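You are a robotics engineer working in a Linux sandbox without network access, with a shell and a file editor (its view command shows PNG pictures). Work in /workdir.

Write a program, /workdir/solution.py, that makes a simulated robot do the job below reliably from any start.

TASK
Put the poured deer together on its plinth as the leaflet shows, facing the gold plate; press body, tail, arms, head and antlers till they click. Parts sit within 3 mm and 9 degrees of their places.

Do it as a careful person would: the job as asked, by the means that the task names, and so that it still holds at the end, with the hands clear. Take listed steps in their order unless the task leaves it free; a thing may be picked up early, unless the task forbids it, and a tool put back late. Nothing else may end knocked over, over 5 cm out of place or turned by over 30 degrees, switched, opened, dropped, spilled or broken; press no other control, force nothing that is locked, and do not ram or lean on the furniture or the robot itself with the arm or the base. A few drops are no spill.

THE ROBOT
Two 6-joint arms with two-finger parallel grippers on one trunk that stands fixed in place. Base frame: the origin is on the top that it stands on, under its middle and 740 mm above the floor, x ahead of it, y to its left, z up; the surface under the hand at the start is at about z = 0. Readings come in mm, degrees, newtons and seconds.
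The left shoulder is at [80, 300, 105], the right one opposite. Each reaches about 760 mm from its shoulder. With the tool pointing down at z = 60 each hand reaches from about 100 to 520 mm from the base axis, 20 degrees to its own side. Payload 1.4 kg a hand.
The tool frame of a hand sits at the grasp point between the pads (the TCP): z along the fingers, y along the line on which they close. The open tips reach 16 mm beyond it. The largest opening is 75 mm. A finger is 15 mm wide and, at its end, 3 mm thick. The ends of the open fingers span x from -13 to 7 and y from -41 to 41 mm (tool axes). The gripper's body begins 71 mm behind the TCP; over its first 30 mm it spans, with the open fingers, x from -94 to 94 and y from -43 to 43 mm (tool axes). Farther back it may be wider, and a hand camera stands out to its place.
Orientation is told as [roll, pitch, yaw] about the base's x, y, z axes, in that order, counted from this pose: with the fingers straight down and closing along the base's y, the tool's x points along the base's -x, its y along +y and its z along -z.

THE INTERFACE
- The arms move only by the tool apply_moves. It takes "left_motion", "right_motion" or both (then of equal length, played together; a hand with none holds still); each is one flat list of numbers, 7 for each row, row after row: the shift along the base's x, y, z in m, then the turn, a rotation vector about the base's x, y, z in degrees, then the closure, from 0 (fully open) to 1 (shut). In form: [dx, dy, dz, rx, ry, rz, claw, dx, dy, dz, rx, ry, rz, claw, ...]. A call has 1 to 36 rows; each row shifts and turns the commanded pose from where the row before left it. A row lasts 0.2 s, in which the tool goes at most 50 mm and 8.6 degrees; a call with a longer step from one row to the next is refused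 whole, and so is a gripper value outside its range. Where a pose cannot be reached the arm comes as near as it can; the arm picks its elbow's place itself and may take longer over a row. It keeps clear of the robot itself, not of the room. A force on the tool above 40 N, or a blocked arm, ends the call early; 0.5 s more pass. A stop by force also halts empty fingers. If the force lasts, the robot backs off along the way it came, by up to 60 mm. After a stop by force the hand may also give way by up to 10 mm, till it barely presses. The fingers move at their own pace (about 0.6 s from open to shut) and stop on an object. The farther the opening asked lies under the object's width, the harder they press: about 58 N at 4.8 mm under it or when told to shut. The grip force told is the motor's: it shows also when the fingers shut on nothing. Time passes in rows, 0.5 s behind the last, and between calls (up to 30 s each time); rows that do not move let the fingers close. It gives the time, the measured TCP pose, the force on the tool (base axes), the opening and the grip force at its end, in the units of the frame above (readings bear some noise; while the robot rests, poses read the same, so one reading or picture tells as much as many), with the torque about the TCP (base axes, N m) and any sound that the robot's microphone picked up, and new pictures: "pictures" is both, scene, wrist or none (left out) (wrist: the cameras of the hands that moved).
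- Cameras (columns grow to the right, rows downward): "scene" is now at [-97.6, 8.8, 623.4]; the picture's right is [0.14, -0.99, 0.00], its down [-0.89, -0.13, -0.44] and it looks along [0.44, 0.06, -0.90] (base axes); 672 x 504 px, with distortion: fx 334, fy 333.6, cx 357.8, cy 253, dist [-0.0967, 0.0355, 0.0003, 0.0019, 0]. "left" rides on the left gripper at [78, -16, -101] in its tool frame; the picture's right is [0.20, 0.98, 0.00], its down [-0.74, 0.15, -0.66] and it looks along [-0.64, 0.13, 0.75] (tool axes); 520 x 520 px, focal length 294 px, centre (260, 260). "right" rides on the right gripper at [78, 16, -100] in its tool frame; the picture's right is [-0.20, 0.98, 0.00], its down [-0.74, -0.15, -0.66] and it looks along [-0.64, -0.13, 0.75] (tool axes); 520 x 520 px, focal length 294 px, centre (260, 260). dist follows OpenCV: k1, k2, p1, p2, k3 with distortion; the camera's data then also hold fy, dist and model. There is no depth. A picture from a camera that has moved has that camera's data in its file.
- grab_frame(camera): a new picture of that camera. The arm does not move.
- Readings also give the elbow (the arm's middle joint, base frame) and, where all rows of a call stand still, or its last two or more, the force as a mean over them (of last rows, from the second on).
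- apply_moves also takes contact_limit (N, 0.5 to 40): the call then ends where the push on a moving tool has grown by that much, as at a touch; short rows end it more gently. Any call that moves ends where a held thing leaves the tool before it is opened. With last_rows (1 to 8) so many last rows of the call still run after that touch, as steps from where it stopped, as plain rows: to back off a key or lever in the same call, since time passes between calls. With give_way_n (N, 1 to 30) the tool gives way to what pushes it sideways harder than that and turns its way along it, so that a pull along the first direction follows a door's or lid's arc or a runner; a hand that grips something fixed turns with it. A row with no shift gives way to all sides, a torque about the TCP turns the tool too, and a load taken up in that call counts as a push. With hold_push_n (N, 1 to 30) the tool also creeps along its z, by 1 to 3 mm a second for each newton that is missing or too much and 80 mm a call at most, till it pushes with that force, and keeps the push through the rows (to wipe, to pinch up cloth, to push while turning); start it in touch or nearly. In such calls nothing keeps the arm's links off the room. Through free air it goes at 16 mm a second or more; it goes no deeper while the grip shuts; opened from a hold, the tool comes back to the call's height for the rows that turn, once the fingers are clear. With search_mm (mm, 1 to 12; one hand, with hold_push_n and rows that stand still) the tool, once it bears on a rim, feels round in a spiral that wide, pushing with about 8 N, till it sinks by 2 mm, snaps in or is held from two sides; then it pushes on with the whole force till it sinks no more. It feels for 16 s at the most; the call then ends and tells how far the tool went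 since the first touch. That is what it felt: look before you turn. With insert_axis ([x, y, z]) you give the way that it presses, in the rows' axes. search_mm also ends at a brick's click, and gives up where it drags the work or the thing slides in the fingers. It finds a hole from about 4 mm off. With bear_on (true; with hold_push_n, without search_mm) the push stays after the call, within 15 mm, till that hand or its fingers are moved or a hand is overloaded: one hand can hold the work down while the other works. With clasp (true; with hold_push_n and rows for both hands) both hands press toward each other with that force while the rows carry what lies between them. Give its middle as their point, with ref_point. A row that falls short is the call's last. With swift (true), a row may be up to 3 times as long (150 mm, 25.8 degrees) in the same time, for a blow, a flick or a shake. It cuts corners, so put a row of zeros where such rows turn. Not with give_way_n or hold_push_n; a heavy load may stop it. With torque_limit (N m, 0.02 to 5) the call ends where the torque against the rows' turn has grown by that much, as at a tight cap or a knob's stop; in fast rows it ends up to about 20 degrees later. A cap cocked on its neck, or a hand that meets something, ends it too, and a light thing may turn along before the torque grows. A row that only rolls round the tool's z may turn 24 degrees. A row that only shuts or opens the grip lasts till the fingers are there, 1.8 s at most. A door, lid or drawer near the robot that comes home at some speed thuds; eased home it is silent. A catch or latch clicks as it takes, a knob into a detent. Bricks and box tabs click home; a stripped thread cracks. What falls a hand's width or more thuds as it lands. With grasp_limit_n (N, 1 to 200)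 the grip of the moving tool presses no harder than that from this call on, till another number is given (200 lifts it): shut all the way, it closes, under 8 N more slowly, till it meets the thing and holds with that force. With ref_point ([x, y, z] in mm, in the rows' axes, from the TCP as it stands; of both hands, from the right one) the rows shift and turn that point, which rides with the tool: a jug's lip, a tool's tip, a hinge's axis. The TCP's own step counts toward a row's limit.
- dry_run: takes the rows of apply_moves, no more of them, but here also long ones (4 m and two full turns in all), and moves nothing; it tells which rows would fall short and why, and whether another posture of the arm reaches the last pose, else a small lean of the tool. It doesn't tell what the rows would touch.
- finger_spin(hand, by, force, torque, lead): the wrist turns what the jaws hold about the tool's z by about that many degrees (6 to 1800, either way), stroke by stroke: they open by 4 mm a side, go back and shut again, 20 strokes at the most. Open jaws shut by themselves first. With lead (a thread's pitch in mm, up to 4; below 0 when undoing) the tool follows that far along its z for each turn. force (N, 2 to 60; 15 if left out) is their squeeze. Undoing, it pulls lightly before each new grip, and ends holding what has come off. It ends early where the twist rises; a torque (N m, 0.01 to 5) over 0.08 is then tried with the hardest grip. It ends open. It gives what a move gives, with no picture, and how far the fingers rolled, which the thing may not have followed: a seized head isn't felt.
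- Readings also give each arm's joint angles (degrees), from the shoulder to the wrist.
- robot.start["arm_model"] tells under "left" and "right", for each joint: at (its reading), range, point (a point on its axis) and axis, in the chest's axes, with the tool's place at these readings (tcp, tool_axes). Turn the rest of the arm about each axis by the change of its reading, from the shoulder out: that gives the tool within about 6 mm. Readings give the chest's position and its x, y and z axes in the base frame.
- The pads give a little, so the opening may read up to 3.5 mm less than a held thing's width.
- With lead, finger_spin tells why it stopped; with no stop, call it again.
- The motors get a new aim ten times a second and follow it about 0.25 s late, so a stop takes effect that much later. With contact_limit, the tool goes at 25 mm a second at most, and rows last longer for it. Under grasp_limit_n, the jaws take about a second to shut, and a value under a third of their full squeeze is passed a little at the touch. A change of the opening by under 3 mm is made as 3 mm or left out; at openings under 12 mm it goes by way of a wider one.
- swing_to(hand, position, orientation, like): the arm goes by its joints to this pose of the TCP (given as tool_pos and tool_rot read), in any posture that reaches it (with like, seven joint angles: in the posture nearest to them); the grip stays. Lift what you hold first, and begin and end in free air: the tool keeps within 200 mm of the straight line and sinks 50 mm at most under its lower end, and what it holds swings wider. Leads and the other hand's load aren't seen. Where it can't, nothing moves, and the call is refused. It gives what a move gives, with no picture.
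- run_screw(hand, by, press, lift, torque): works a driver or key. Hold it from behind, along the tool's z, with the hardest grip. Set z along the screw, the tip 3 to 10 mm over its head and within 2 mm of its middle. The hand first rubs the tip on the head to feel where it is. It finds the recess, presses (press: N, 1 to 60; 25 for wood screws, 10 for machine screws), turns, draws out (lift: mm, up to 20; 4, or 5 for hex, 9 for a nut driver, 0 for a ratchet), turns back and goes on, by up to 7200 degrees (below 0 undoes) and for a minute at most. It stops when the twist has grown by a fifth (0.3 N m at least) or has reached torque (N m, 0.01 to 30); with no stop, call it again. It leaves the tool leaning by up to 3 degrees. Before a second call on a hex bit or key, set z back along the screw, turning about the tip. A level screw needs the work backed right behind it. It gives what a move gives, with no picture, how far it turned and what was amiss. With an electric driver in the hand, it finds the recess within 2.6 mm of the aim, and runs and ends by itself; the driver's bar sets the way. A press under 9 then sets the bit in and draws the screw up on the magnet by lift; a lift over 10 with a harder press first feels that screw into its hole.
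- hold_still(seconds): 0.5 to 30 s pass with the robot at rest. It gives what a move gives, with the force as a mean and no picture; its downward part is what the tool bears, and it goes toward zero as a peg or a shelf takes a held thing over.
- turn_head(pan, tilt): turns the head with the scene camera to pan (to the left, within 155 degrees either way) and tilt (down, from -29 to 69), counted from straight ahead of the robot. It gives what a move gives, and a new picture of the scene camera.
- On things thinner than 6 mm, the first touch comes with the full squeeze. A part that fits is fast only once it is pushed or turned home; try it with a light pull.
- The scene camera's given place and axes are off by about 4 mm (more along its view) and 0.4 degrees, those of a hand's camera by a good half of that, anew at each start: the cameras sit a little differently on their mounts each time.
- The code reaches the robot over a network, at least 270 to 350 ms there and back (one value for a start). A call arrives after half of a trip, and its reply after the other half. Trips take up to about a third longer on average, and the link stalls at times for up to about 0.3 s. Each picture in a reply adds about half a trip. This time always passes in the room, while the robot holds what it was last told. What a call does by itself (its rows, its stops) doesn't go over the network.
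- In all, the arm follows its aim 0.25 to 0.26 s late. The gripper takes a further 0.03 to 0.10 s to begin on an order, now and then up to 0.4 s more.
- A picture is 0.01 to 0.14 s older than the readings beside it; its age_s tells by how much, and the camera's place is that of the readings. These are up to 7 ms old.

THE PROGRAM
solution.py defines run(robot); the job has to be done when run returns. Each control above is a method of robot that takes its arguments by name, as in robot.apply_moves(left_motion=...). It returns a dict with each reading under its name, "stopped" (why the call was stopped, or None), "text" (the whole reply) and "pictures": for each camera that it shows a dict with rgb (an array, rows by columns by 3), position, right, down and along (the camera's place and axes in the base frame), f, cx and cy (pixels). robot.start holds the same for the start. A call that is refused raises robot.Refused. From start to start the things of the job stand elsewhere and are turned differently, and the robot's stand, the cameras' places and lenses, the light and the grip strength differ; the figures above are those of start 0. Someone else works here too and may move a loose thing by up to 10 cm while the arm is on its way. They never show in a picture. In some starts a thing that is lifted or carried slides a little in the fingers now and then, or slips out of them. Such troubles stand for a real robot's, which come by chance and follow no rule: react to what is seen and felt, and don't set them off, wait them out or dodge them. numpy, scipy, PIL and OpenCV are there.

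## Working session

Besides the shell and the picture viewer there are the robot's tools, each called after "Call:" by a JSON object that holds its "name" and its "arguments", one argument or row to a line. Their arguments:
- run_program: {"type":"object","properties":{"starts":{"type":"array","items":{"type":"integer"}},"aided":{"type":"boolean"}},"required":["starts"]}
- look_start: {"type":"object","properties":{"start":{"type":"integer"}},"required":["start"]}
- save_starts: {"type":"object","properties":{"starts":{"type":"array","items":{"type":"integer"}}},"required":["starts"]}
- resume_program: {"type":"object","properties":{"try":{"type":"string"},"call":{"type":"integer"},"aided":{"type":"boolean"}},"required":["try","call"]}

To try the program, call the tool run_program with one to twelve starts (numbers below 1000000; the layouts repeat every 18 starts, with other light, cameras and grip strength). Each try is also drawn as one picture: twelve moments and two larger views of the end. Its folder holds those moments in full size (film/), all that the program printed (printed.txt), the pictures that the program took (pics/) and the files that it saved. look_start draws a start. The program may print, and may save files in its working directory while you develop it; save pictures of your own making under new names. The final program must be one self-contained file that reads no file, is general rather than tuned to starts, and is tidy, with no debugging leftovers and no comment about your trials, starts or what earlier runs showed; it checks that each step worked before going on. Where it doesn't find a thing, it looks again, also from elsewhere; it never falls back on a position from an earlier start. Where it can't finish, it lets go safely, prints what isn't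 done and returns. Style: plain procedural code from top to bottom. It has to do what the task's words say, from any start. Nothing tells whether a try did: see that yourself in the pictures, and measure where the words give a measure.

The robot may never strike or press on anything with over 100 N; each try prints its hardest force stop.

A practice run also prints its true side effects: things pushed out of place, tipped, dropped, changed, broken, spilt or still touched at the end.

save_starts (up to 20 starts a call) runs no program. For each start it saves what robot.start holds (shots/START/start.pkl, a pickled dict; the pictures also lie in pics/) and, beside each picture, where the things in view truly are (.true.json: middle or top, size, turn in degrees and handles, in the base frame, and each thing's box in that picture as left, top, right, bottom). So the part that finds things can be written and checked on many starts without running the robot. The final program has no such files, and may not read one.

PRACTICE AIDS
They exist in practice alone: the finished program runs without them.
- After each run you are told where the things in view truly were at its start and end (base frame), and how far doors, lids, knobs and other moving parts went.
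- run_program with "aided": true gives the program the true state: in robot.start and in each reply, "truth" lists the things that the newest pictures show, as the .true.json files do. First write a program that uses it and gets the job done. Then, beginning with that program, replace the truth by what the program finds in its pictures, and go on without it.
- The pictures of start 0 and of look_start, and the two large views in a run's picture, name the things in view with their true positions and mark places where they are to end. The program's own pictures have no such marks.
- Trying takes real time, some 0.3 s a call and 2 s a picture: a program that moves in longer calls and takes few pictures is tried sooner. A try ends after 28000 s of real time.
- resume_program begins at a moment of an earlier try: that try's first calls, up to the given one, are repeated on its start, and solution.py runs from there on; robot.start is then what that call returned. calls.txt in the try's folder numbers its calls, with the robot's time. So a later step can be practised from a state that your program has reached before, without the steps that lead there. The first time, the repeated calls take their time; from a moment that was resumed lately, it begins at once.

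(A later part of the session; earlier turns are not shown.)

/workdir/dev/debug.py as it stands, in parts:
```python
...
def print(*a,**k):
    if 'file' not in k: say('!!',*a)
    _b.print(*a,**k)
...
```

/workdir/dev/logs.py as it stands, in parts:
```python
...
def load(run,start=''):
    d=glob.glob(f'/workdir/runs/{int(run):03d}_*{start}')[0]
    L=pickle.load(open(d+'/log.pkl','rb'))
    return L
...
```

Call:
{"name": "run_program", "arguments": {
  "starts": [261,268,269,270,271,272,273,274,276,278,283,284]
}}

```text
start 261: the program ran to its end; ended at 1481 s after 568 calls; force stops 0; side effects: none; picture: runs/046_start261/film.png
truly, at the start (base frame, mm): figure plinth middle [437.0, -113.0, 32.0], turned -169.0 degrees; deer leg middle [220.0, 50.0, 18.0], turned -104.0 degrees; deer leg middle [341.0, 265.0, 18.0], turned 139.0 degrees; bell collar middle [333.0, -71.0, 6.0], turned 121.0 degrees; deer body middle [136.0, 30.0, 37.0], turned -9.0 degrees; deer head middle [387.0, 101.0, 23.0], turned 158.0 degrees; deer tail middle [367.0, -308.0, 51.0], turned -114.0 degrees; deer arm middle [226.0, -335.0, 10.0], turned 143.0 degrees; antler middle [374.0, -265.0, 61.0], turned 156.0 degrees; deer arm middle [318.0, -149.0, 10.0], turned -44.0 degrees; antler middle [322.0, -380.0, 61.0], turned -24.0 degrees; figure parts rack middle [363.0, -307.0, 22.0], turned -114.0 degrees; deer leaflet middle [624.0, -101.0, 133.0], turned -91.0 degrees
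truly, at the end (base frame, mm): figure plinth middle [437.0, -114.0, 32.0], turned -169.0 degrees; deer leg middle [420.0, -117.0, 32.0], turned -77.0 degrees; deer leg middle [454.0, -111.0, 32.0], turned -2.0 degrees; bell collar middle [436.0, -110.0, 106.0], turned -172.0 degrees; deer body middle [438.0, -119.0, 87.0], turned -170.0 degrees; deer head middle [437.0, -110.0, 136.0], turned -169.0 degrees; deer tail middle [443.0, -148.0, 74.0], turned -170.0 degrees; deer arm middle [402.0, -121.0, 89.0], turned -169.0 degrees; antler middle [418.0, -118.0, 176.0], turned -169.0 degrees; deer arm middle [472.0, -108.0, 89.0], turned -170.0 degrees; antler middle [458.0, -110.0, 175.0], turned -170.0 degrees
The deer is put together.

start 268: the program ran to its end; ended at 1373 s after 514 calls; force stops 0; side effects: none; picture: runs/046_start268/film.png
truly, at the start (base frame, mm): figure plinth middle [394.0, 94.0, 32.0], turned -90.0 degrees; deer leg middle [188.0, 263.0, 18.0], turned 22.0 degrees; deer leg middle [392.0, 335.0, 18.0], turned 98.0 degrees; bell collar middle [429.0, -28.0, 6.0], turned -48.0 degrees; deer body middle [381.0, 202.0, 37.0], turned -2.0 degrees; deer head middle [454.0, 451.0, 23.0], turned 99.0 degrees; deer tail middle [287.0, -172.0, 51.0], turned -79.0 degrees; deer arm middle [288.0, 213.0, 10.0], turned 149.0 degrees; antler middle [268.0, -133.0, 61.0], turned -169.0 degrees; deer arm middle [225.0, 115.0, 10.0], turned -4.0 degrees; antler middle [292.0, -256.0, 61.0], turned 11.0 degrees; figure parts rack middle [283.0, -173.0, 22.0], turned -79.0 degrees; deer leaflet middle [625.0, 50.0, 133.0], turned -97.0 degrees
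truly, at the end (base frame, mm): figure plinth middle [395.0, 92.0, 32.0], turned -93.0 degrees; deer leg middle [396.0, 109.0, 32.0], turned 16.0 degrees; deer leg middle [395.0, 75.0, 32.0], turned 65.0 degrees; bell collar middle [391.0, 92.0, 106.0], turned -93.0 degrees; deer body middle [400.0, 92.0, 87.0], turned -93.0 degrees; deer head middle [391.0, 93.0, 135.0], turned -95.0 degrees; deer tail middle [429.0, 91.0, 74.0], turned -92.0 degrees; deer arm middle [394.0, 56.0, 89.0], turned -93.0 degrees; antler middle [393.0, 73.0, 176.0], turned -94.0 degrees; deer arm middle [397.0, 128.0, 89.0], turned -93.0 degrees; antler middle [397.0, 114.0, 175.0], turned -95.0 degrees
The deer is put together.

start 269: the program ran to its end; ended at 2777 s after 942 calls; force stops 0; side effects: none; picture: runs/046_start269/film.png
truly, at the start (base frame, mm): figure plinth middle [429.0, 180.0, 32.0], turned -72.0 degrees; deer leg middle [463.0, 8.0, 18.0], turned -48.0 degrees; deer leg middle [235.0, 170.0, 18.0], turned -52.0 degrees; bell collar middle [313.0, 127.0, 6.0], turned -91.0 degrees; deer body middle [251.0, 268.0, 37.0], turned -44.0 degrees; deer head middle [484.0, 442.0, 23.0], turned 140.0 degrees; deer tail middle [333.0, -129.0, 51.0], turned -91.0 degrees; deer arm middle [229.0, -82.0, 10.0], turned 14.0 degrees; antler middle [323.0, -87.0, 61.0], turned 179.0 degrees; deer arm middle [242.0, 67.0, 10.0], turned -151.0 degrees; antler middle [320.0, -213.0, 61.0], turned -1.0 degrees; figure parts rack middle [329.0, -129.0, 22.0], turned -91.0 degrees; deer leaflet middle [645.0, 125.0, 133.0], turned -84.0 degrees
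truly, at the end (base frame, mm): figure plinth middle [430.0, 180.0, 32.0], turned -72.0 degrees; deer leg middle [435.0, 164.0, 32.0], turned -56.0 degrees; deer leg middle [425.0, 196.0, 32.0], turned 107.0 degrees; bell collar middle [426.0, 179.0, 106.0], turned -71.0 degrees; deer body middle [435.0, 182.0, 87.0], turned -72.0 degrees; deer head middle [426.0, 179.0, 135.0], turned -70.0 degrees; deer tail middle [462.0, 191.0, 74.0], turned -73.0 degrees; deer arm middle [441.0, 146.0, 89.0], turned -72.0 degrees; antler middle [437.0, 161.0, 176.0], turned -71.0 degrees; deer arm middle [419.0, 214.0, 89.0], turned -73.0 degrees; antler middle [423.0, 199.0, 176.0], turned -70.0 degrees
orange arm: the orange arm has slipped out of the left hand
orange arm: the right arm does not reach that far
orange arm: the rack came up with the orange arm
orange arm: the rack came up with the orange arm
green arm: the green arm has slipped out of the left hand
head: the head has slipped out of the left hand
head: the head is not where it should be
head: the head is not where it should be
head: the head had to be pushed to where it can be taken hold of
The deer is put together.

start 270: the program ran to its end; ended at 1358 s after 504 calls; force stops 0; side effects: none; picture: runs/046_start270/film.png
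truly, at the start (base frame, mm): figure plinth middle [196.0, 44.0, 32.0], turned -109.0 degrees; deer leg middle [153.0, 228.0, 18.0], turned 179.0 degrees; deer leg middle [285.0, 173.0, 18.0], turned 28.0 degrees; bell collar middle [494.0, -184.0, 6.0], turned 89.0 degrees; deer body middle [345.0, 87.0, 37.0], turned -157.0 degrees; deer head middle [310.0, 409.0, 23.0], turned -176.0 degrees; deer tail middle [348.0, -90.0, 51.0], turned -91.0 degrees; deer arm middle [168.0, -120.0, 10.0], turned -53.0 degrees; antler middle [337.0, -48.0, 61.0], turned 179.0 degrees; deer arm middle [391.0, -327.0, 10.0], turned 111.0 degrees; antler middle [336.0, -174.0, 61.0], turned -1.0 degrees; deer leaflet middle [577.0, 189.0, 133.0], turned -79.0 degrees; figure parts rack middle [344.0, -90.0, 22.0], turned -91.0 degrees
truly, at the end (base frame, mm): figure plinth middle [193.0, 36.0, 32.0], turned -110.0 degrees; deer leg middle [199.0, 52.0, 32.0], turned 112.0 degrees; deer leg middle [187.0, 20.0, 32.0], turned -41.0 degrees; bell collar middle [189.0, 38.0, 106.0], turned -111.0 degrees; deer body middle [198.0, 34.0, 87.0], turned -111.0 degrees; deer head middle [189.0, 38.0, 136.0], turned -110.0 degrees; deer tail middle [225.0, 24.0, 74.0], turned -110.0 degrees; deer arm middle [180.0, 2.0, 89.0], turned -111.0 degrees; antler middle [186.0, 18.0, 176.0], turned -111.0 degrees; deer arm middle [206.0, 70.0, 89.0], turned -112.0 degrees; antler middle [201.0, 57.0, 175.0], turned -111.0 degrees
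The deer is put together.

start 271: the program ran to its end; ended at 1504 s after 520 calls; force stops 0; side effects: none; picture: runs/046_start271/film.png
truly, at the start (base frame, mm): figure plinth middle [414.0, 221.0, 32.0], turned 7.0 degrees; deer leg middle [156.0, -31.0, 18.0], turned -61.0 degrees; deer leg middle [309.0, 7.0, 18.0], turned 111.0 degrees; bell collar middle [272.0, -104.0, 6.0], turned -22.0 degrees; deer body middle [475.0, 28.0, 37.0], turned -121.0 degrees; deer head middle [172.0, 211.0, 23.0], turned -2.0 degrees; deer tail middle [415.0, -143.0, 51.0], turned -87.0 degrees; deer arm middle [251.0, -257.0, 10.0], turned 139.0 degrees; antler middle [402.0, -102.0, 61.0], turned -177.0 degrees; deer arm middle [312.0, -178.0, 10.0], turned -42.0 degrees; antler middle [408.0, -227.0, 61.0], turned 3.0 degrees; figure parts rack middle [411.0, -143.0, 22.0], turned -87.0 degrees; deer leaflet middle [654.0, 61.0, 133.0], turned -95.0 degrees
truly, at the end (base frame, mm): figure plinth middle [371.0, 170.0, 32.0], turned 3.0 degrees; deer leg middle [354.0, 168.0, 32.0], turned 45.0 degrees; bell collar middle [372.0, 165.0, 106.0], turned 3.0 degrees; deer body middle [371.0, 175.0, 87.0], turned 3.0 degrees; deer head middle [371.0, 165.0, 136.0], turned 3.0 degrees; deer tail middle [369.0, 204.0, 74.0], turned 4.0 degrees; antler middle [389.0, 171.0, 177.0], turned 3.0 degrees; deer arm middle [335.0, 168.0, 89.0], turned 3.0 degrees; antler middle [349.0, 168.0, 175.0], turned 4.0 degrees
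The deer is put together.

start 272: the program ran to its end; ended at 1890 s after 690 calls; force stops 0; side effects: none; picture: runs/046_start272/film.png
truly, at the start (base frame, mm): figure plinth middle [202.0, 221.0, 32.0], turned -161.0 degrees; deer leg middle [286.0, -54.0, 18.0], turned -26.0 degrees; deer leg middle [273.0, 14.0, 18.0], turned -159.0 degrees; bell collar middle [409.0, -58.0, 6.0], turned -35.0 degrees; deer body middle [523.0, 247.0, 37.0], turned 31.0 degrees; deer head middle [199.0, 87.0, 23.0], turned -84.0 degrees; deer tail middle [389.0, -264.0, 51.0], turned -99.0 degrees; deer arm middle [216.0, -110.0, 10.0], turned -93.0 degrees; antler middle [384.0, -221.0, 61.0], turned 171.0 degrees; deer arm middle [221.0, -222.0, 10.0], turned 144.0 degrees; antler middle [365.0, -346.0, 61.0], turned -9.0 degrees; figure parts rack middle [385.0, -264.0, 22.0], turned -99.0 degrees; deer leaflet middle [624.0, -83.0, 133.0], turned -99.0 degrees
truly, at the end (base frame, mm): figure plinth middle [242.0, 222.0, 32.0], turned 175.0 degrees; deer leg middle [225.0, 223.0, 32.0], turned -70.0 degrees; bell collar middle [242.0, 226.0, 106.0], turned 173.0 degrees; deer body middle [242.0, 217.0, 87.0], turned 175.0 degrees; deer head middle [243.0, 226.0, 135.0], turned 176.0 degrees; deer tail middle [239.0, 188.0, 74.0], turned 175.0 degrees; deer arm middle [207.0, 225.0, 89.0], turned 175.0 degrees; antler middle [222.0, 224.0, 176.0], turned 175.0 degrees; deer arm middle [278.0, 219.0, 89.0], turned 175.0 degrees; antler middle [263.0, 220.0, 176.0], turned 176.0 degrees
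collar: the collar has slipped out of the right hand
The deer is put together.

start 273: the program ran to its end; ended at 1842 s after 642 calls; force stops 0; side effects: none; picture: runs/046_start273/film.png
truly, at the start (base frame, mm): figure plinth middle [180.0, 83.0, 32.0], turned 2.0 degrees; deer leg middle [489.0, -57.0, 18.0], turned -172.0 degrees; deer leg middle [396.0, -70.0, 18.0], turned -150.0 degrees; bell collar middle [383.0, -1.0, 6.0], turned -35.0 degrees; deer body middle [510.0, 242.0, 37.0], turned 109.0 degrees; deer head middle [311.0, 356.0, 23.0], turned 159.0 degrees; deer tail middle [292.0, -172.0, 51.0], turned -96.0 degrees; deer arm middle [465.0, -321.0, 10.0], turned 153.0 degrees; antler middle [286.0, -129.0, 61.0], turned 174.0 degrees; deer arm middle [245.0, -178.0, 10.0], turned -50.0 degrees; antler middle [272.0, -254.0, 61.0], turned -6.0 degrees; figure parts rack middle [289.0, -171.0, 22.0], turned -96.0 degrees; deer leaflet middle [666.0, -35.0, 133.0], turned -91.0 degrees
truly, at the end (base frame, mm): figure plinth middle [207.0, 109.0, 32.0], turned -21.0 degrees; deer leg middle [191.0, 115.0, 32.0], turned 83.0 degrees; bell collar middle [205.0, 105.0, 106.0], turned -22.0 degrees; deer body middle [209.0, 114.0, 87.0], turned -20.0 degrees; deer head middle [205.0, 106.0, 136.0], turned -20.0 degrees; deer tail middle [219.0, 141.0, 74.0], turned -21.0 degrees; deer arm middle [240.0, 97.0, 89.0], turned -20.0 degrees; antler middle [225.0, 103.0, 176.0], turned -21.0 degrees; deer arm middle [173.0, 122.0, 89.0], turned -20.0 degrees; antler middle [186.0, 117.0, 175.0], turned -20.0 degrees
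body: the fingers missed the body
The deer is put together.

start 274: the program ran to its end; ended at 1419 s after 532 calls; force stops 0; side effects: none; picture: runs/046_start274/film.png
truly, at the start (base frame, mm): figure plinth middle [297.0, 70.0, 32.0], turned -147.0 degrees; deer leg middle [205.0, 260.0, 18.0], turned -176.0 degrees; deer leg middle [297.0, 230.0, 18.0], turned 80.0 degrees; bell collar middle [158.0, -118.0, 6.0], turned -125.0 degrees; deer body middle [128.0, 47.0, 37.0], turned 87.0 degrees; deer head middle [125.0, 178.0, 23.0], turned -167.0 degrees; deer tail middle [323.0, -149.0, 51.0], turned -72.0 degrees; deer arm middle [394.0, -333.0, 10.0], turned -81.0 degrees; antler middle [299.0, -113.0, 61.0], turned -162.0 degrees; deer arm middle [425.0, 74.0, 10.0], turned -63.0 degrees; antler middle [338.0, -233.0, 61.0], turned 18.0 degrees; figure parts rack middle [319.0, -150.0, 22.0], turned -72.0 degrees; deer leaflet middle [582.0, 111.0, 133.0], turned -90.0 degrees
truly, at the end (base frame, mm): figure plinth middle [296.0, 69.0, 32.0], turned -149.0 degrees; deer leg middle [310.0, 78.0, 32.0], turned 40.0 degrees; deer leg middle [281.0, 60.0, 32.0], turned -11.0 degrees; bell collar middle [293.0, 73.0, 106.0], turned -150.0 degrees; deer body middle [298.0, 65.0, 87.0], turned -150.0 degrees; deer head middle [294.0, 72.0, 136.0], turned -151.0 degrees; deer tail middle [313.0, 39.0, 74.0], turned -150.0 degrees; deer arm middle [265.0, 51.0, 89.0], turned -152.0 degrees; antler middle [279.0, 58.0, 176.0], turned -151.0 degrees; deer arm middle [327.0, 87.0, 89.0], turned -150.0 degrees; antler middle [314.0, 78.0, 176.0], turned -150.0 degrees
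The deer is put together.

start 276: the program ran to its end; ended at 1416 s after 502 calls; force stops 0; side effects: none; picture: runs/046_start276/film.png
truly, at the start (base frame, mm): figure plinth middle [225.0, -42.0, 32.0], turned -116.0 degrees; deer leg middle [305.0, 167.0, 18.0], turned -95.0 degrees; deer leg middle [434.0, 150.0, 18.0], turned 103.0 degrees; bell collar middle [351.0, -142.0, 6.0], turned 58.0 degrees; deer body middle [126.0, 112.0, 37.0], turned 154.0 degrees; deer head middle [465.0, 358.0, 23.0], turned 85.0 degrees; deer tail middle [449.0, -139.0, 51.0], turned -81.0 degrees; deer arm middle [307.0, 80.0, 10.0], turned -12.0 degrees; antler middle [431.0, -99.0, 61.0], turned -171.0 degrees; deer arm middle [468.0, -341.0, 10.0], turned -77.0 degrees; antler middle [450.0, -224.0, 61.0], turned 9.0 degrees; figure parts rack middle [445.0, -140.0, 22.0], turned -81.0 degrees; deer leaflet middle [645.0, 31.0, 133.0], turned -100.0 degrees
truly, at the end (base frame, mm): figure plinth middle [224.0, -40.0, 32.0], turned -117.0 degrees; deer leg middle [216.0, -56.0, 32.0], turned 178.0 degrees; deer leg middle [232.0, -25.0, 32.0], turned 50.0 degrees; bell collar middle [220.0, -38.0, 106.0], turned -113.0 degrees; deer body middle [229.0, -43.0, 87.0], turned -117.0 degrees; deer head middle [221.0, -38.0, 136.0], turned -115.0 degrees; deer tail middle [254.0, -56.0, 74.0], turned -117.0 degrees; deer arm middle [207.0, -72.0, 89.0], turned -118.0 degrees; antler middle [216.0, -57.0, 176.0], turned -115.0 degrees; deer arm middle [241.0, -8.0, 89.0], turned -118.0 degrees; antler middle [234.0, -21.0, 175.0], turned -115.0 degrees
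The deer is put together.

start 278: the program ran to its end; ended at 1484 s after 558 calls; force stops 0; side effects: none; picture: runs/046_start278/film.png
truly, at the start (base frame, mm): figure plinth middle [371.0, 162.0, 32.0], turned 173.0 degrees; deer leg middle [293.0, 345.0, 18.0], turned 11.0 degrees; bell collar middle [326.0, 263.0, 6.0], turned 120.0 degrees; deer body middle [470.0, 365.0, 37.0], turned -139.0 degrees; deer head middle [223.0, 134.0, 23.0], turned 82.0 degrees; deer tail middle [319.0, -25.0, 51.0], turned -93.0 degrees; deer arm middle [487.0, 220.0, 10.0], turned 134.0 degrees; antler middle [310.0, 17.0, 61.0], turned 177.0 degrees; deer arm middle [465.0, -14.0, 10.0], turned -129.0 degrees; antler middle [304.0, -109.0, 61.0], turned -3.0 degrees; figure parts rack middle [315.0, -25.0, 22.0], turned -93.0 degrees; deer leaflet middle [656.0, 103.0, 133.0], turned -91.0 degrees
truly, at the end (base frame, mm): figure plinth middle [370.0, 163.0, 32.0], turned 172.0 degrees; deer leg middle [353.0, 165.0, 32.0], turned -152.0 degrees; bell collar middle [371.0, 167.0, 106.0], turned 172.0 degrees; deer body middle [369.0, 158.0, 87.0], turned 172.0 degrees; deer head middle [371.0, 167.0, 135.0], turned 173.0 degrees; deer tail middle [365.0, 129.0, 74.0], turned 173.0 degrees; deer arm middle [335.0, 168.0, 89.0], turned 172.0 degrees; antler middle [350.0, 165.0, 176.0], turned 172.0 degrees; antler middle [391.0, 160.0, 176.0], turned 173.0 degrees
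green arm: the green arm does not click
collar: the collar is not where it should be
The deer is put together.

start 283: the program ran to its end; ended at 4543 s after 1405 calls; force stops 0; side effects: none; picture: runs/046_start283/film.png
truly, at the start (base frame, mm): figure plinth middle [403.0, 187.0, 32.0], turned -145.0 degrees; deer leg middle [317.0, 10.0, 18.0], turned 46.0 degrees; deer leg middle [336.0, 315.0, 18.0], turned 42.0 degrees; bell collar middle [221.0, 19.0, 6.0], turned -144.0 degrees; deer body middle [156.0, 180.0, 37.0], turned -125.0 degrees; deer head middle [248.0, 179.0, 23.0], turned 92.0 degrees; deer tail middle [377.0, -147.0, 51.0], turned -105.0 degrees; deer arm middle [483.0, -141.0, 10.0], turned 19.0 degrees; antler middle [377.0, -104.0, 61.0], turned 165.0 degrees; deer arm middle [270.0, -195.0, 10.0], turned -169.0 degrees; antler middle [344.0, -225.0, 61.0], turned -15.0 degrees; figure parts rack middle [373.0, -146.0, 22.0], turned -105.0 degrees; deer leaflet middle [612.0, 200.0, 133.0], turned -94.0 degrees
truly, at the end (base frame, mm): figure plinth middle [403.0, 189.0, 32.0], turned -143.0 degrees; deer leg middle [389.0, 179.0, 32.0], turned -21.0 degrees; deer leg middle [416.0, 200.0, 32.0], turned 16.0 degrees; bell collar middle [221.0, 19.0, 6.0], turned -144.0 degrees; deer body middle [406.0, 185.0, 87.0], turned -142.0 degrees; deer head middle [248.0, 179.0, 23.0], turned 92.0 degrees; deer tail middle [385.0, -170.0, 14.0], turned 3.0 degrees; deer arm middle [483.0, -141.0, 10.0], turned 19.0 degrees; antler middle [367.0, -110.0, 61.0], turned 175.0 degrees; deer arm middle [270.0, -195.0, 10.0], turned -169.0 degrees; antler middle [356.0, -235.0, 61.0], turned -5.0 degrees
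first leg: the first leg is not where it should be
tail: the right arm does not reach that far
tail: the tail has slipped out of the right hand
tail: the tail had to be pushed to where it can be taken hold of
tail: the tail had to be pushed to where it can be taken hold of
tail: the tail does not go in
tail: the right arm stopped on its way: stopped in row 1 (right hand): the arm was blocked; the commanded pose is now the measured one
tail: the right arm does not reach that far
tail: the right arm stopped on its way: stopped in row 2 (right hand): the arm was blocked; the commanded pose is now the measured one
tail: the tail does not go in
tail: the tail does not go in
tail: the tail has slipped out of the right hand
tail: the right arm does not reach that far
tail: the tail has slipped out of the right hand
tail: the tail had to be pushed to where it can be taken hold of
tail: the tail had to be pushed to where it can be taken hold of
tail: the tail had to be pushed to where it can be taken hold of
tail: the tail had to be pushed to where it can be taken hold of
tail: the tail had to be pushed to where it can be taken hold of
tail: the tail had to be pushed to where it can be taken hold of
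tail: the tail had to be pushed to where it can be taken hold of
tail: the tail had to be pushed to where it can be taken hold of
tail: the tail had to be pushed to where it can be taken hold of
tail: there is no way to take hold of the tail
bring: the tail could not be brought home
Not done: tail, orange arm, green arm, collar, head, gold antler, blue antler.

start 284: the program ran to its end; ended at 1479 s after 547 calls; force stops 0; side effects: none; picture: runs/046_start284/film.png
truly, at the start (base frame, mm): figure plinth middle [377.0, 95.0, 32.0], turned -167.0 degrees; deer leg middle [127.0, -8.0, 18.0], turned 115.0 degrees; deer leg middle [325.0, -11.0, 18.0], turned -63.0 degrees; bell collar middle [169.0, -175.0, 6.0], turned 44.0 degrees; deer body middle [352.0, 247.0, 37.0], turned 46.0 degrees; deer head middle [338.0, 370.0, 23.0], turned 60.0 degrees; deer tail middle [338.0, -178.0, 51.0], turned -69.0 degrees; deer arm middle [194.0, 26.0, 10.0], turned 54.0 degrees; antler middle [312.0, -143.0, 61.0], turned -159.0 degrees; deer arm middle [405.0, -177.0, 8.0], turned 112.0 degrees; antler middle [358.0, -261.0, 61.0], turned 21.0 degrees; figure parts rack middle [334.0, -180.0, 22.0], turned -69.0 degrees; deer leaflet middle [618.0, 88.0, 133.0], turned -88.0 degrees
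truly, at the end (base frame, mm): figure plinth middle [377.0, 96.0, 32.0], turned -167.0 degrees; deer leg middle [361.0, 92.0, 32.0], turned 39.0 degrees; bell collar middle [376.0, 100.0, 106.0], turned -167.0 degrees; deer body middle [378.0, 91.0, 87.0], turned -167.0 degrees; deer head middle [376.0, 100.0, 135.0], turned -165.0 degrees; deer tail middle [385.0, 63.0, 74.0], turned -167.0 degrees; deer arm middle [342.0, 88.0, 89.0], turned -167.0 degrees; antler middle [358.0, 91.0, 176.0], turned -164.0 degrees; antler middle [397.0, 102.0, 176.0], turned -165.0 degrees
first leg: the first leg is not where it should be
The deer is put together.
```

```bash
cd /workdir; awk -F'[][]' '$2>=195' runs/046_start283/out.txt | grep -v -E "^\[[0-9]+\] look|again|bore|settled" | cut -c1-175 | head -150
```

```text
[195]   ~ stopped in row 10 (right hand): touch
[195] down [ 2.6 -2.4 13.1  0.3 -1.1 -0.2] F [-3.0, -2.2, -0.7]
[196]   lean 6 F [-1.1, -0.3, 5.2] w 16.9 drift [-1.5  1.3 -2.9] moved [-0.9  0.3 -4.6 -1.   0.3  0.1]
[197]   lean 0 F [-1.4, -0.7, 0.8] w 16.9 drift [-2.3 -0.7 -1.2] moved [-2.2 -0.6 -3.6 -0.8  0.5  0.2]
[197] above [0.  0.  9.5 0.  0.  0. ]
[198]   ~ stopped in row 11 (right hand): touch
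[198] down [-0.7  0.7 10.5  1.1 -0.6  0. ] F [-1.3, 0.1, -0.7]
[198] !! tail: the right arm does not reach that far
[203]   ~ heard: thud, thud | stopped in row 21 (right hand): the held thing left the tool; the commanded pose is now the measured one
[203] !! tail: the tail has slipped out of the right hand
[211] seek tail
[213] clue tail [ 723.6 -111.1    8.9] scene
[221] FALLEN tail True [ 723.5 -121.3    7. ] up [0.34, 0.94, -0.04] tilt 92 low -1.1 None truth [] 26s
[221] plan tail None
[221] plan_shove tail ('right', array([-65.,   0.,   0.]), np.float64(48.9))
[241] !! tail: the tail had to be pushed to where it can be taken hold of
[249] seek tail
[251] clue tail [ 685.7 -110.9    9.5] scene
[257] FALLEN tail True [ 686.2 -119.     8. ] up [0.3, 0.95, -0.04] tilt 92 low -0.2 None truth [] 19s
[257] plan tail None
[257] plan_shove tail ('right', array([-49.8, -41.8,   0. ]), np.float64(44.7))
[268] !! tail: the tail had to be pushed to where it can be taken hold of
[276] seek tail
[278] clue tail [ 679.3 -126.5    9.5] scene
[284] FALLEN tail True [ 675.8 -135.1    7.6] up [0.23, 0.97, -0.04] tilt 92 low -0.6 None truth [] 20s
[284] plan tail right to rack 20.2 pad [ 1.  6. 13.] tilt 47 45 33s
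[297] grip tail [ 0.2 -0.2  1.1  0.2 -0.1  0.1] 17.9 15.7
[299] plan tail right to rack 16.0 pad [ 1.  6. 13.] tilt 47 42 4s
[307] above [ 0.2  0.2 13.   0.1 -0.3  0.7]
[308]   ~ stopped in row 8 (right hand): touch
[308] down [ 0.8 -1.1  7.2 -0.2 -0.6  0.4] F [-0.3, -0.6, 0.8]
[309]   lean 6 F [-0.2, -0.7, 5.3] w 15.7 drift [-0.4  1.3 -1.1] moved [-0.8  1.8 -2.4  0.5  0.6  0.1]
[310]   lean 6 F [0.8, 0.7, 5.7] w 15.7 drift [-0.1  0.4  0.3] moved [-0.8  0.8 -1.7  0.1  0.8  2.7]
[311]   lean 6 F [1.1, 0.1, 6.3] w 15.7 drift [-0.1  0.5  1.2] moved [-1.1  0.5 -1.6  0.4  0.8  5.4]
[312]   lean 6 F [0.7, 0.2, 4.5] w 15.7 drift [-0.4  0.4 -0.3] moved [-1.   0.7 -2.1  0.5  0.9  1.9]
[313]   lean 6 F [-1.1, -0.8, 4.7] w 15.7 drift [-0.5  1.6 -1.9] moved [-0.6  2.4 -2.5  0.6  1.  -2.1]
[314]   lean 6 F [0.5, -1.4, 3.0] w 15.5 drift [-3.3  2.4 -8.8] moved [-2.6  3.2 -8.1  1.   2.  -6. ]
[315]   lean 0 F [-0.3, 0.9, -0.9] w 15.5 drift [-1.2  0.1  0.1] moved [-0.2  0.8 -6.7 -0.   0.1 -6.3]
[315] above [0.  0.  0.5 0.  0.  0. ]
[316]   ~ stopped in row 5 (right hand): touch
[316] down [ 0.1  0.1  0.1 -0.4 -0.4  0. ] F [-0.7, 0.0, 0.3]
[320] left tail on rack 
[320] plan tail right to body 8.4 pad [ 1.  6. 12.] tilt 58 60 1s
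[330] grip tail [-0.3  0.2 -1.   0.4  0.1 -0.1] 17.9 16.0
[332] held tail 0.71 moved [ 0.   0.3  0.1 -1.9  0.1  1.5]
[332] plan tail right to body 4.8 pad [ 1.  7. 12.] tilt 58 59 0s
[345] above [ 0.2  0.4 12.9 -0.2 -0.3  0.5]
[346]   ~ stopped in row 8 (right hand): touch
[346] down [-0.   0.6  8.6  0.5  0.6  0.5] F [-0.8, -0.2, 0.4]
[347]   lean 6 F [-0.1, 0.2, 7.2] w 15.7 drift [-0.7 -0.8 -2.3] moved [ 0.1 -1.3 -3.8 -1.8  0.  -0.7]
[348]   lean 0 F [-2.2, -1.9, -0.9] w 15.7 drift [ 0.8 -0.9  1.7] moved [ 0.4 -1.  -0.5 -0.7 -0.4 -0.6]
[348] above [0.  0.  8.2 0.  0.  0. ]
[349]   ~ stopped in row 8 (right hand): touch
[349] down [-0.3  0.5  7.9  0.5  0.3  0.2] F [-0.3, -0.9, 0.0]
[351] above [ 0.4 -0.5 11.5 -0.2  0.1  0.6]
[352]   ~ stopped in row 9 (right hand): touch
[352] down [-0.  -0.4  8.2 -0.   0.2  0.2] F [-1.2, 0.3, -0.9]
[353]   lean 6 F [1.7, -0.1, 7.6] w 15.7 drift [-1.3  0.3 -1.1] moved [-0.2 -0.2 -2.8 -0.8  0.1 -0.3]
[354]   lean 6 F [-1.7, -1.8, 4.9] w 15.7 drift [ 0.3 -0.4 -1.8] moved [ 1.6 -0.7 -2.8 -1.2  0.   2.2]
[355]   lean 6 F [-1.8, -1.4, 5.9] w 16.0 drift [ 1.3 -0.3 -1.9] moved [ 2.9 -0.5 -2.4 -1.3 -0.   5. ]
[356]   lean 6 F [1.4, -0.7, 6.3] w 16.0 drift [ 0.1 -0.9 -2.3] moved [ 1.5 -1.2 -3.5 -1.   0.4  1.7]
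[357]   lean 0 F [1.2, 0.4, 0.9] w 16.0 drift [ 2.  -0.2  1.7] moved [ 2.1 -0.1 -0.2 -0.1 -0.1  1.6]
[357] above [0. 0. 8. 0. 0. 0.]
[358]   ~ stopped in row 4 (right hand): touch
[358] down [-0.3 -0.4  7.7 -0.   0.4 -0.1] F [0.2, -0.2, -0.9]
[365] above [-0.4  0.1 10.5  0.3  1.   0.3]
[366]   ~ stopped in row 11 (right hand): touch
[366] down [-1.2 -0.6  9.3  1.   0.3  0.3] F [-0.7, -1.0, 0.0]
[367]   lean 6 F [1.8, 0.2, 6.7] w 15.5 drift [-1.6  0.3 -0.8] moved [-0.6 -0.1 -2.2 -1.4  0.4 -0.2]
[368]   lean 6 F [-0.8, -1.1, 6.4] w 15.5 drift [ 0.1 -1.  -2.7] moved [ 1.4 -1.3 -3.5 -1.7  0.5  2.1]
[369]   lean 0 F [0.6, -0.4, 0.7] w 15.5 drift [ 2.4 -0.4  1.2] moved [ 2.5 -0.2 -0.5 -0.8  0.1  2.6]
[369] above [0.  0.  8.8 0.  0.  0. ]
[370]   ~ stopped in row 3 (right hand): touch
[370] down [ 0.3 -1.5  8.1 -0.   0.3 -0.2] F [0.4, -0.1, -0.4]
[379] above [-0.3 -0.4  9.6 -0.   0.4  0.4]
[380]   ~ stopped in row 9 (right hand): touch
[380] down [-0.  -0.3  9.4  0.6  0.2  0.5] F [0.7, 0.0, 0.5]
[381]   lean 6 F [-0.7, -0.4, 6.7] w 15.5 drift [-1.6 -1.6 -3.5] moved [-0.7 -2.1 -4.9 -1.5  0.2 -0.4]
[382]   lean 0 F [1.4, -1.1, 1.5] w 15.5 drift [ 0.1 -1.5  1.3] moved [ 0.  -1.5 -2.  -0.5  0.4 -0.4]
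[382] above [0.  0.  7.3 0.  0.  0. ]
[383]   ~ stopped in row 8 (right hand): touch
[383] down [-0.6 -1.4  7.1  0.5  0.4  0.2] F [-0.4, 0.0, -0.1]
[390] above [-0.2  0.4 11.7  1.  -0.3  1. ]
[391]   ~ stopped in row 12 (right hand): touch
[391] down [-1.6  0.1 12.9  1.1 -0.3  0.7] F [0.0, -1.0, -0.3]
[392]   lean 6 F [-0.4, -0.2, 5.8] w 15.5 drift [ 0.2 -1.3 -7.3] moved [ 1.1 -1.9 -8.6 -1.8  0.8 -0.9]
[393]   lean 0 F [-3.2, -2.8, 0.2] w 15.5 drift [ 1.3 -0.7  0.7] moved [ 1.3 -0.8 -6.5 -0.7  0.7 -0.7]
[393] above [0.  0.  6.5 0.  0.  0. ]
[394]   ~ stopped in row 7 (right hand): touch
[394] down [-0.9 -1.2  8.3  0.2  0.3  0.1] F [-2.6, -2.0, -0.5]
[414] above [ 0.7 -0.6 10.3  1.1 -0.   0.1]
[415]   ~ stopped in row 9 (right hand): touch
[415] down [ 2.3 -2.5  8.4  0.9 -0.1 -0.2] F [-0.7, -0.2, -0.1]
[416]   lean 6 F [0.0, 0.4, 6.3] w 15.4 drift [-2.1  0.8 -2.8] moved [-1.   0.3 -4.6 -0.8  0.3 -0.2]
[417]   lean 0 F [1.5, -0.4, 1.1] w 15.4 drift [-0.6  1.   1.3] moved [-0.6  0.9 -1.6 -0.1  0.  -0.1]
[417] above [0.  0.  6.8 0.  0.  0. ]
[418]   ~ stopped in row 8 (right hand): touch
[418] down [-0.8 -0.8  7.3  0.6  0.4  0.4] F [-0.9, -1.2, -0.1]
[418] !! tail: the tail does not go in
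[427] plan tail right to rack 19.6 pad [ 1.  5. 11.] tilt 90 55 5s
[445] held tail 0.80 moved [-0.1 -0.  -0.  -0.6 -0.4 -0.2]
[445] above [-0.2 -0.4 11.4 -0.  -0.5  0.4]
[446]   ~ stopped in row 8 (right hand): touch
[446] down [-0.8 -0.5  7.2 -0.  -0.5  0.5] F [-0.3, -0.3, 0.7]
[447]   lean 6 F [-0.7, 0.0, 5.6] w 15.3 drift [ 0.   0.1 -1.3] moved [-0.7  1.3 -2.5  0.6  0.7 -0.2]
[448]   lean 6 F [-0.6, 0.9, 6.3] w 15.3 drift [-0.1  0.2 -0.2] moved [-0.8  1.  -1.9  0.2  0.9  2.8]
[449]   lean 6 F [0.1, 0.8, 7.4] w 15.3 drift [0.1 0.1 0.5] moved [-0.7  0.3 -1.9  0.4  1.   5.6]
[450]   lean 6 F [-0.2, -0.2, 6.7] w 15.3 drift [-0.3  0.5 -0.5] moved [-1.   1.3 -2.1  0.7  1.   1.9]
[451]   lean 6 F [0.0, -0.8, 5.8] w 15.3 drift [-0.   0.6 -2.2] moved [-0.6  2.1 -2.7  0.8  0.9 -2.2]
[452]   lean 0 F [-0.2, -0.6, -0.5] w 15.3 drift [-0.2  1.5 -0.7] moved [ 0.1  1.8 -2.1  0.3  0.4 -2.3]
[452] above [0.  0.  5.1 0.  0.  0. ]
[453]   ~ stopped in row 5 (right hand): touch
[453] down [ 0.2 -0.4  4.9  0.  -0.  -0.1] F [0.7, 0.2, 0.3]
[459] held tail 0.76 moved [-0.6 -0.   0.7 -0.7 -0.5 -0.2]
[462] above [-0.4  0.1  8.  -0.4 -0.1  0.6]
[463]   ~ stopped in row 10 (right hand): touch
[463] down [ 0.2 -0.   0.2 -0.3 -0.5  0.2] F [0.3, 1.0, 0.3]
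[464] held tail 0.79 moved [ 0.1 -0.1 -0.4 -0.3  0.5  0.1]
[467] left tail on rack 
[467] plan tail right to body 10.3 pad [ 2.  5. 13.] tilt 35 35 1s
[478] grip tail [ 0.  -0.3 -1.2 -0.1 -0.  -0. ] 19.1 17.1
[480] plan tail right to rack 18.6 pad [ 1.  5. 12.] tilt 34 33 5s
[488] above [-0.6 -0.3 12.5 -0.4 -0.8  0.4]
[489]   ~ stopped in row 13 (right hand): touch
[489] down [-0.4 -0.2  1.6 -0.3 -0.3 -0.3] F [-0.8, -1.1, -1.2]
[493] left tail on rack 
[493] plan tail right to body 9.7 pad [ 1.  6. 13.] tilt 45 45 2s
[506] grip tail [ 0.4  0.2 -0.5 -0.2 -0.   0.2] 17.9 16.2
[508] plan tail right to body 13.4 pad [ 0.  6. 13.] tilt 44 45 6s
[522]   ~ stopped in row 1 (right hand): the arm was blocked; the commanded pose is now the measured one
[523] !! tail: the right arm stopped on its way: stopped in row 1 (right hand): the arm was blocked; the commanded pose is now the measured one
[532] plan tail right to body 11.8 pad [ 0.  6. 12.] tilt 91 46 0s
[545] !! tail: the right arm does not reach that far
[553] plan tail right to body 16.4 pad [ 0.  6. 13.] tilt 90 47 5s
[559] above [-0.5 -0.8 13.2  0.8 -0.1  0.2]
[560]   ~ stopped in row 9 (right hand): touch
[560] down [-1.2 -0.9  8.4  0.5  0.5  0. ] F [-2.8, -1.0, -0.7]
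[561]   lean 6 F [-0.3, 0.0, 5.3] w 16.1 drift [ 0.3 -0.1 -2.9] moved [ 0.8 -0.4 -4.4 -1.  -0.1 -0.2]
[562]   lean 0 F [3.7, 1.0, 0.1] w 16.1 drift [1.2 0.1 2.4] moved [ 1.1  0.1 -0.4 -0.2 -0.  -0.2]
[562] above [0. 0. 8. 0. 0. 0.]
[563]   ~ stopped in row 10 (right hand): touch
[563] down [-1.8 -0.7  8.2  0.4  0.2 -0.1] F [-0.4, 0.1, -0.2]
[569] above [-0.  -0.2  8.7 -0.1  0.2  0.4]
[570]   ~ stopped in row 6 (right hand): touch
[570] down [ 0.  -0.5 14.3  0.7 -0.2  0.3] F [-1.1, -0.6, 0.1]
[571]   lean 6 F [1.9, 1.6, 6.6] w 16.1 drift [-0.1 -0.6 -8.9] moved [  0.4  -0.8 -10.1  -1.8   0.3  -0.3]
[572]   lean 0 F [2.2, 0.1, 2.4] w 16.1 drift [-0.5 -1.8  2.1] moved [ 0.2 -1.8 -6.7  0.4  1.1 -0. ]
[572] above [0.  0.  7.6 0.  0.  0. ]
[573]   ~ stopped in row 7 (right hand): touch
[573] down [-2.   0.2  8.8 -0.1  0.   0.2] F [0.1, 0.3, -0.3]
```

View /workdir/runs/046_start283/film.png

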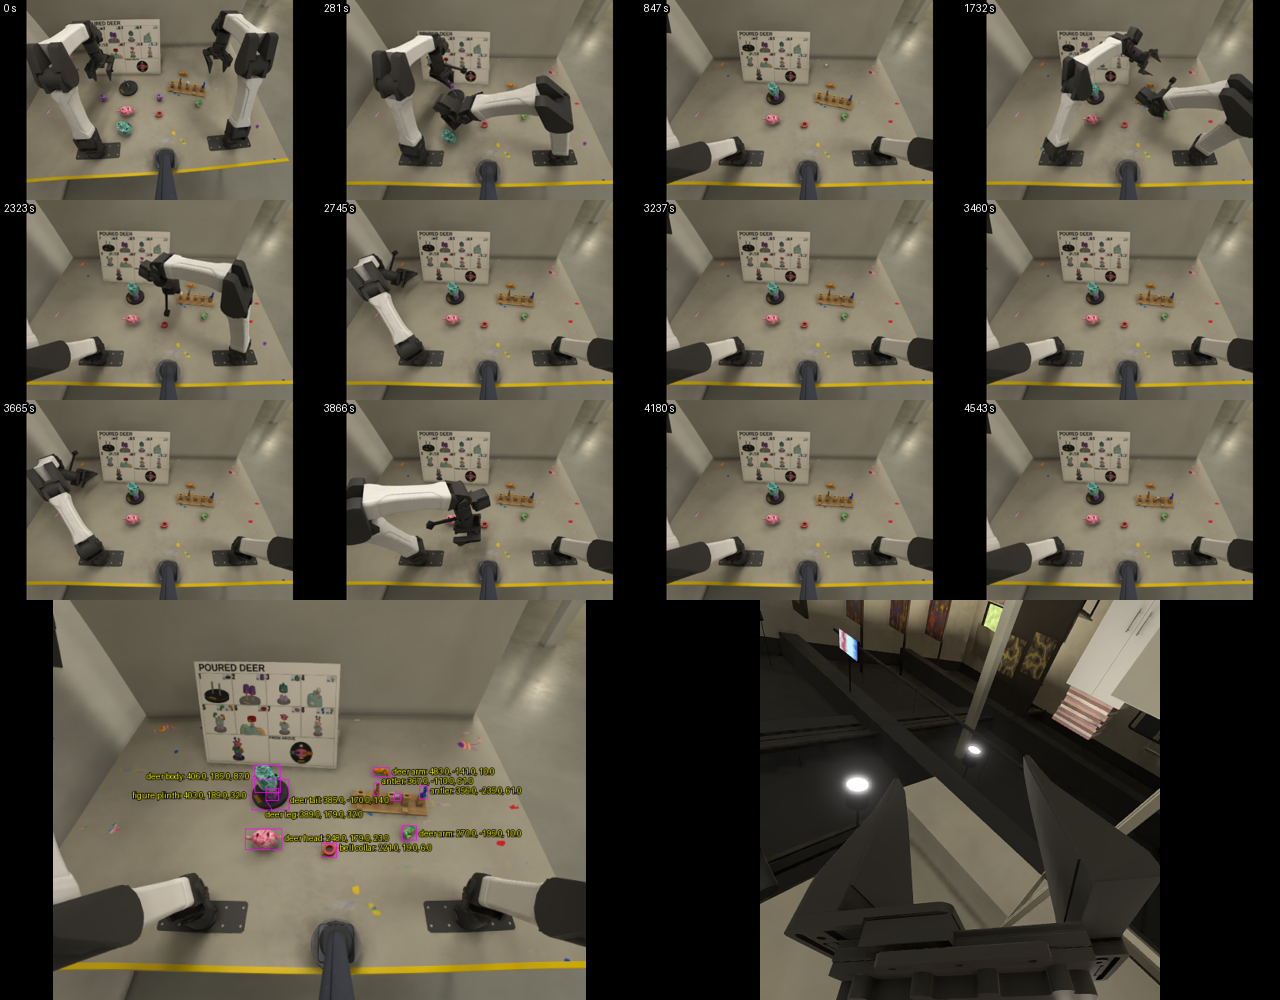

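```bash
cd /workdir; awk -F'[][]' '$2>=140 && $2<=198' runs/046_start283/out.txt | cut -c1-175 | head -60; python - <<'E'
import pickle,numpy as np
M=pickle.load(open('/workdir/runs/046_start283/moves.pkl','rb'))
for c,k,kw,r in M:
    if c in (180,186,195,198,346,366,391,415,520,521,522,544,545,560,570) and k=='apply_moves':
        print(c,[x for x in kw],r['right_tool_pos'],r['right_tool_rot'],r['right_joint angles'],r['right_force'],r['left_joint angles'])
E
cat dev/show.py
```

```text
[140] look l left:92 head:76 body:84
[143] look l head:74 left:78 body:82
[145] grip body [ 0.4  0.1 -0.3  0.1 -0.1  0. ] 46.5 45.9
[147] look l head:77 body:83
[147] plan body left to plinth 0.1 pad [-2. -1. 53.] tilt 15 14 0s
[149] look l file:83 body:86 plin:95
[151] look l file:88 body:87 plin:88 head:89
[154] look lr body:85 plin:91 head:92 orar:91 file:86 right:85 sele:77 coll:100
[154] above [ 0.3 -0.5 17.7  0.1  0.1  0.3]
[156]   ~ stopped in row 10 (left hand): touch
[156] down [ 0.3  1.3  1.5  0.1 -0.4 -0.5] F [0.8, -0.2, -0.3]
[158]   lean 12 F [1.1, -1.7, 13.9] w 45.2 drift [ 0.1  0.2 -0.4] moved [-1.6 -1.2 -3.  -0.4  1.1 -0. ]
[159]   ~ heard: snap
[159]   lean 17 F [2.9, -0.5, 17.1] w 45.2 drift [ 0.2  0.7 -0.5] moved [-2.2 -1.4 -4.6 -0.3  1.5 -0.1]
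[160]   lean 2 F [0.2, -0.7, 2.5] w 45.2 drift [-0.5 -0.1 -0.5] moved [-0.4 -0.5 -1.9  0.1  0.5 -0.2]
[161] look l left:87 body:86 plin:88 head:85
[164] look l left:84 body:82 plin:88 head:93
[164] left body on plinth [-0.5 -0.4 -0.3  0.  -0.1 -0. ]
[165] plan tail right to body 5.0 pad [ 2.  4. 14.] tilt 23 22 0s
[169] look r right:93 goan:99 grar:98 blan:100 orar:97 tail:100 rack:92
[171] look r right:93 grar:97 blan:99 goan:98 tail:97 orar:96 rack:89
[173] look r right:89 blan:97 goan:97 grar:88 tail:100 orar:93 rack:89
[174] grip tail [-0.5  0.2  0.7 -0.4 -0.   0.7] 19.0 16.9
[176] look r orar:95 blan:96 grar:95 goan:97 tail:97 rack:89
[176] plan tail right to body 1.9 pad [ 2.  4. 14.] tilt 20 21 0s
[178] look r body:85 plin:99 tail:89
[187] look lr tail:89 left:94 head:84 body:82 plin:100 sele:73
[194] look lr tail:89 left:95 head:85 body:88 plin:57 sele:76
[194] above [-0.1 -0.7 11.9  0.2  0.1 -0.1]
[195]   ~ stopped in row 10 (right hand): touch
[195] down [ 2.6 -2.4 13.1  0.3 -1.1 -0.2] F [-3.0, -2.2, -0.7]
[196]   lean 6 F [-1.1, -0.3, 5.2] w 16.9 drift [-1.5  1.3 -2.9] moved [-0.9  0.3 -4.6 -1.   0.3  0.1]
[197]   lean 0 F [-1.4, -0.7, 0.8] w 16.9 drift [-2.3 -0.7 -1.2] moved [-2.2 -0.6 -3.6 -0.8  0.5  0.2]
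[197] above [0.  0.  9.5 0.  0.  0. ]
[198]   ~ stopped in row 11 (right hand): touch
[198] down [-0.7  0.7 10.5  1.1 -0.6  0. ] F [-1.3, 0.1, -0.7]
[198] !! tail: the right arm does not reach that far
180 ['right_motion'] [415.6, 169.9, 119.4] [22.9, 12.0, -52.4] [46.6, 55.4, 0.0, 31.6, 68.2, 82.6, 103.1] [-1.7, -2.0, -1.2] [65.6, -20.6, 0.0, 144.7, 18.8, 131.6, -54.2]
186 ['right_motion'] [416.5, 170.9, 119.9] [22.7, 12.3, -51.9] [46.5, 57.7, 0.0, 27.2, 70.6, 82.0, 102.6] [1.1, 0.2, 1.8] [65.6, -20.6, 0.0, 144.7, 18.8, 131.6, -54.2]
195 ['right_motion', 'contact_limit'] [423.7, 170.1, 122.6] [24.1, 11.7, -52.4] [46.2, 57.1, 0.0, 28.0, 69.1, 83.0, 102.7] [-3.0, -2.2, -0.7] [65.6, -20.6, 0.0, 144.8, 18.8, 131.6, -54.2]
198 ['right_motion', 'contact_limit'] [420.6, 170.1, 119.9] [24.4, 11.9, -52.1] [46.4, 54.3, 0.0, 34.2, 65.4, 82.8, 102.7] [-1.3, 0.1, -0.7] [65.6, -20.6, 0.0, 144.8, 18.8, 131.6, -54.2]
346 ['right_motion', 'contact_limit'] [415.3, 157.4, 108.7] [-4.9, -65.3, 111.4] [40.2, 45.9, 0.0, 61.3, 31.1, 34.0, -45.2] [-0.8, -0.2, 0.4] [0.7, -30.0, 0.0, 152.8, -3.1, 80.2, 78.1]
366 ['right_motion', 'contact_limit'] [412.2, 156.9, 109.6] [-8.1, -65.0, 113.2] [40.6, 43.4, 0.0, 65.9, 26.9, 35.4, -44.1] [-0.7, -1.0, 0.0] [0.5, -30.0, 0.0, 152.8, -3.1, 80.1, 78.1]
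391 ['right_motion', 'contact_limit'] [413.2, 157.5, 113.1] [-9.0, -64.0, 112.9] [40.9, 42.6, 0.0, 66.2, 26.7, 37.3, -43.4] [0.0, -1.0, -0.3] [0.4, -30.0, 0.0, 152.9, -3.2, 80.0, 78.0]
415 ['right_motion', 'contact_limit'] [416.7, 159.6, 109.8] [-6.8, -60.3, 109.1] [41.8, 44.6, 0.0, 61.0, 32.4, 41.5, -43.6] [-0.7, -0.2, -0.1] [0.3, -30.0, 0.0, 152.9, -3.2, 80.0, 78.0]
520 ['right_motion'] [426.5, 165.5, 123.2] [1.9, 50.3, -66.8] [37.1, 64.9, 0.0, 27.8, 68.6, 42.4, 113.1] [-13.6, -10.5, 4.0] [7.1, -34.1, 0.0, 155.0, -0.9, 89.5, 87.0]
521 ['right_motion'] [422.3, 164.0, 110.4] [-1.9, 48.8, -70.1] [37.4, 64.6, 0.0, 30.1, 68.8, 43.3, 113.7] [-19.9, -17.2, 2.6] [7.1, -34.1, 0.0, 155.0, -0.9, 89.5, 87.0]
522 ['right_motion'] [422.8, 163.5, 104.3] [-4.9, 50.7, -72.2] [37.0, 66.2, 0.0, 29.7, 68.9, 40.9, 113.9] [2.9, 2.1, -0.1] [7.1, -34.1, 0.0, 155.0, -0.9, 89.5, 87.0]
544 ['right_motion'] [426.1, 166.6, 114.4] [1.3, 48.2, -67.7] [37.5, 65.2, 0.0, 27.8, 68.9, 44.5, 113.5] [-0.1, -0.9, 0.5] [-12.0, -16.2, 0.0, 144.4, -1.3, 53.1, 50.3]
545 ['left_motion', 'right_motion', 'pictures'] [426.2, 166.6, 114.4] [1.3, 48.2, -67.7] [37.5, 65.2, 0.0, 27.8, 68.9, 44.5, 113.5] [-1.0, -0.5, 0.8] [-12.0, -16.2, 0.0, 144.4, -1.3, 53.1, 50.3]
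560 ['right_motion', 'contact_limit'] [426.1, 166.2, 109.9] [0.1, 49.5, -69.0] [37.3, 63.6, 0.0, 32.7, 65.3, 43.2, 114.3] [-2.8, -1.0, -0.7] [0.8, -28.7, 0.0, 152.8, -4.4, 80.3, 77.7]
570 ['right_motion', 'contact_limit'] [427.2, 166.5, 116.1] [1.4, 49.2, -68.1] [37.4, 63.6, 0.0, 31.2, 66.2, 43.7, 114.3] [-1.1, -0.6, 0.1] [0.7, -28.7, 0.0, 152.8, -4.4, 80.2, 77.7]
# usage: show.py run start thing half call[:hand]...
exec(open('/workdir/dev/logs.py').read())
L=load(sys.argv[1],'start'+sys.argv[2]); name=sys.argv[3].replace('_',' '); half=float(sys.argv[4]); ims=[]
for a in sys.argv[5:]:
    raw=a.endswith('r'); before=a.endswith('b'); c=int(a.rstrip('rb')); e=[e for e in L if e['call']==c][-1]
    for h in e['pics']:
        restore(e['after']); centre=None if name=='-' else middle_of(name,pose_of(name))
        ims.append(overlay(e,h,'before' if before else 'after',centre,half,400 if len(sys.argv)>7 else 520,not raw))
tiles(ims,min(len(ims),3 if len(ims)!=4 else 2))
```

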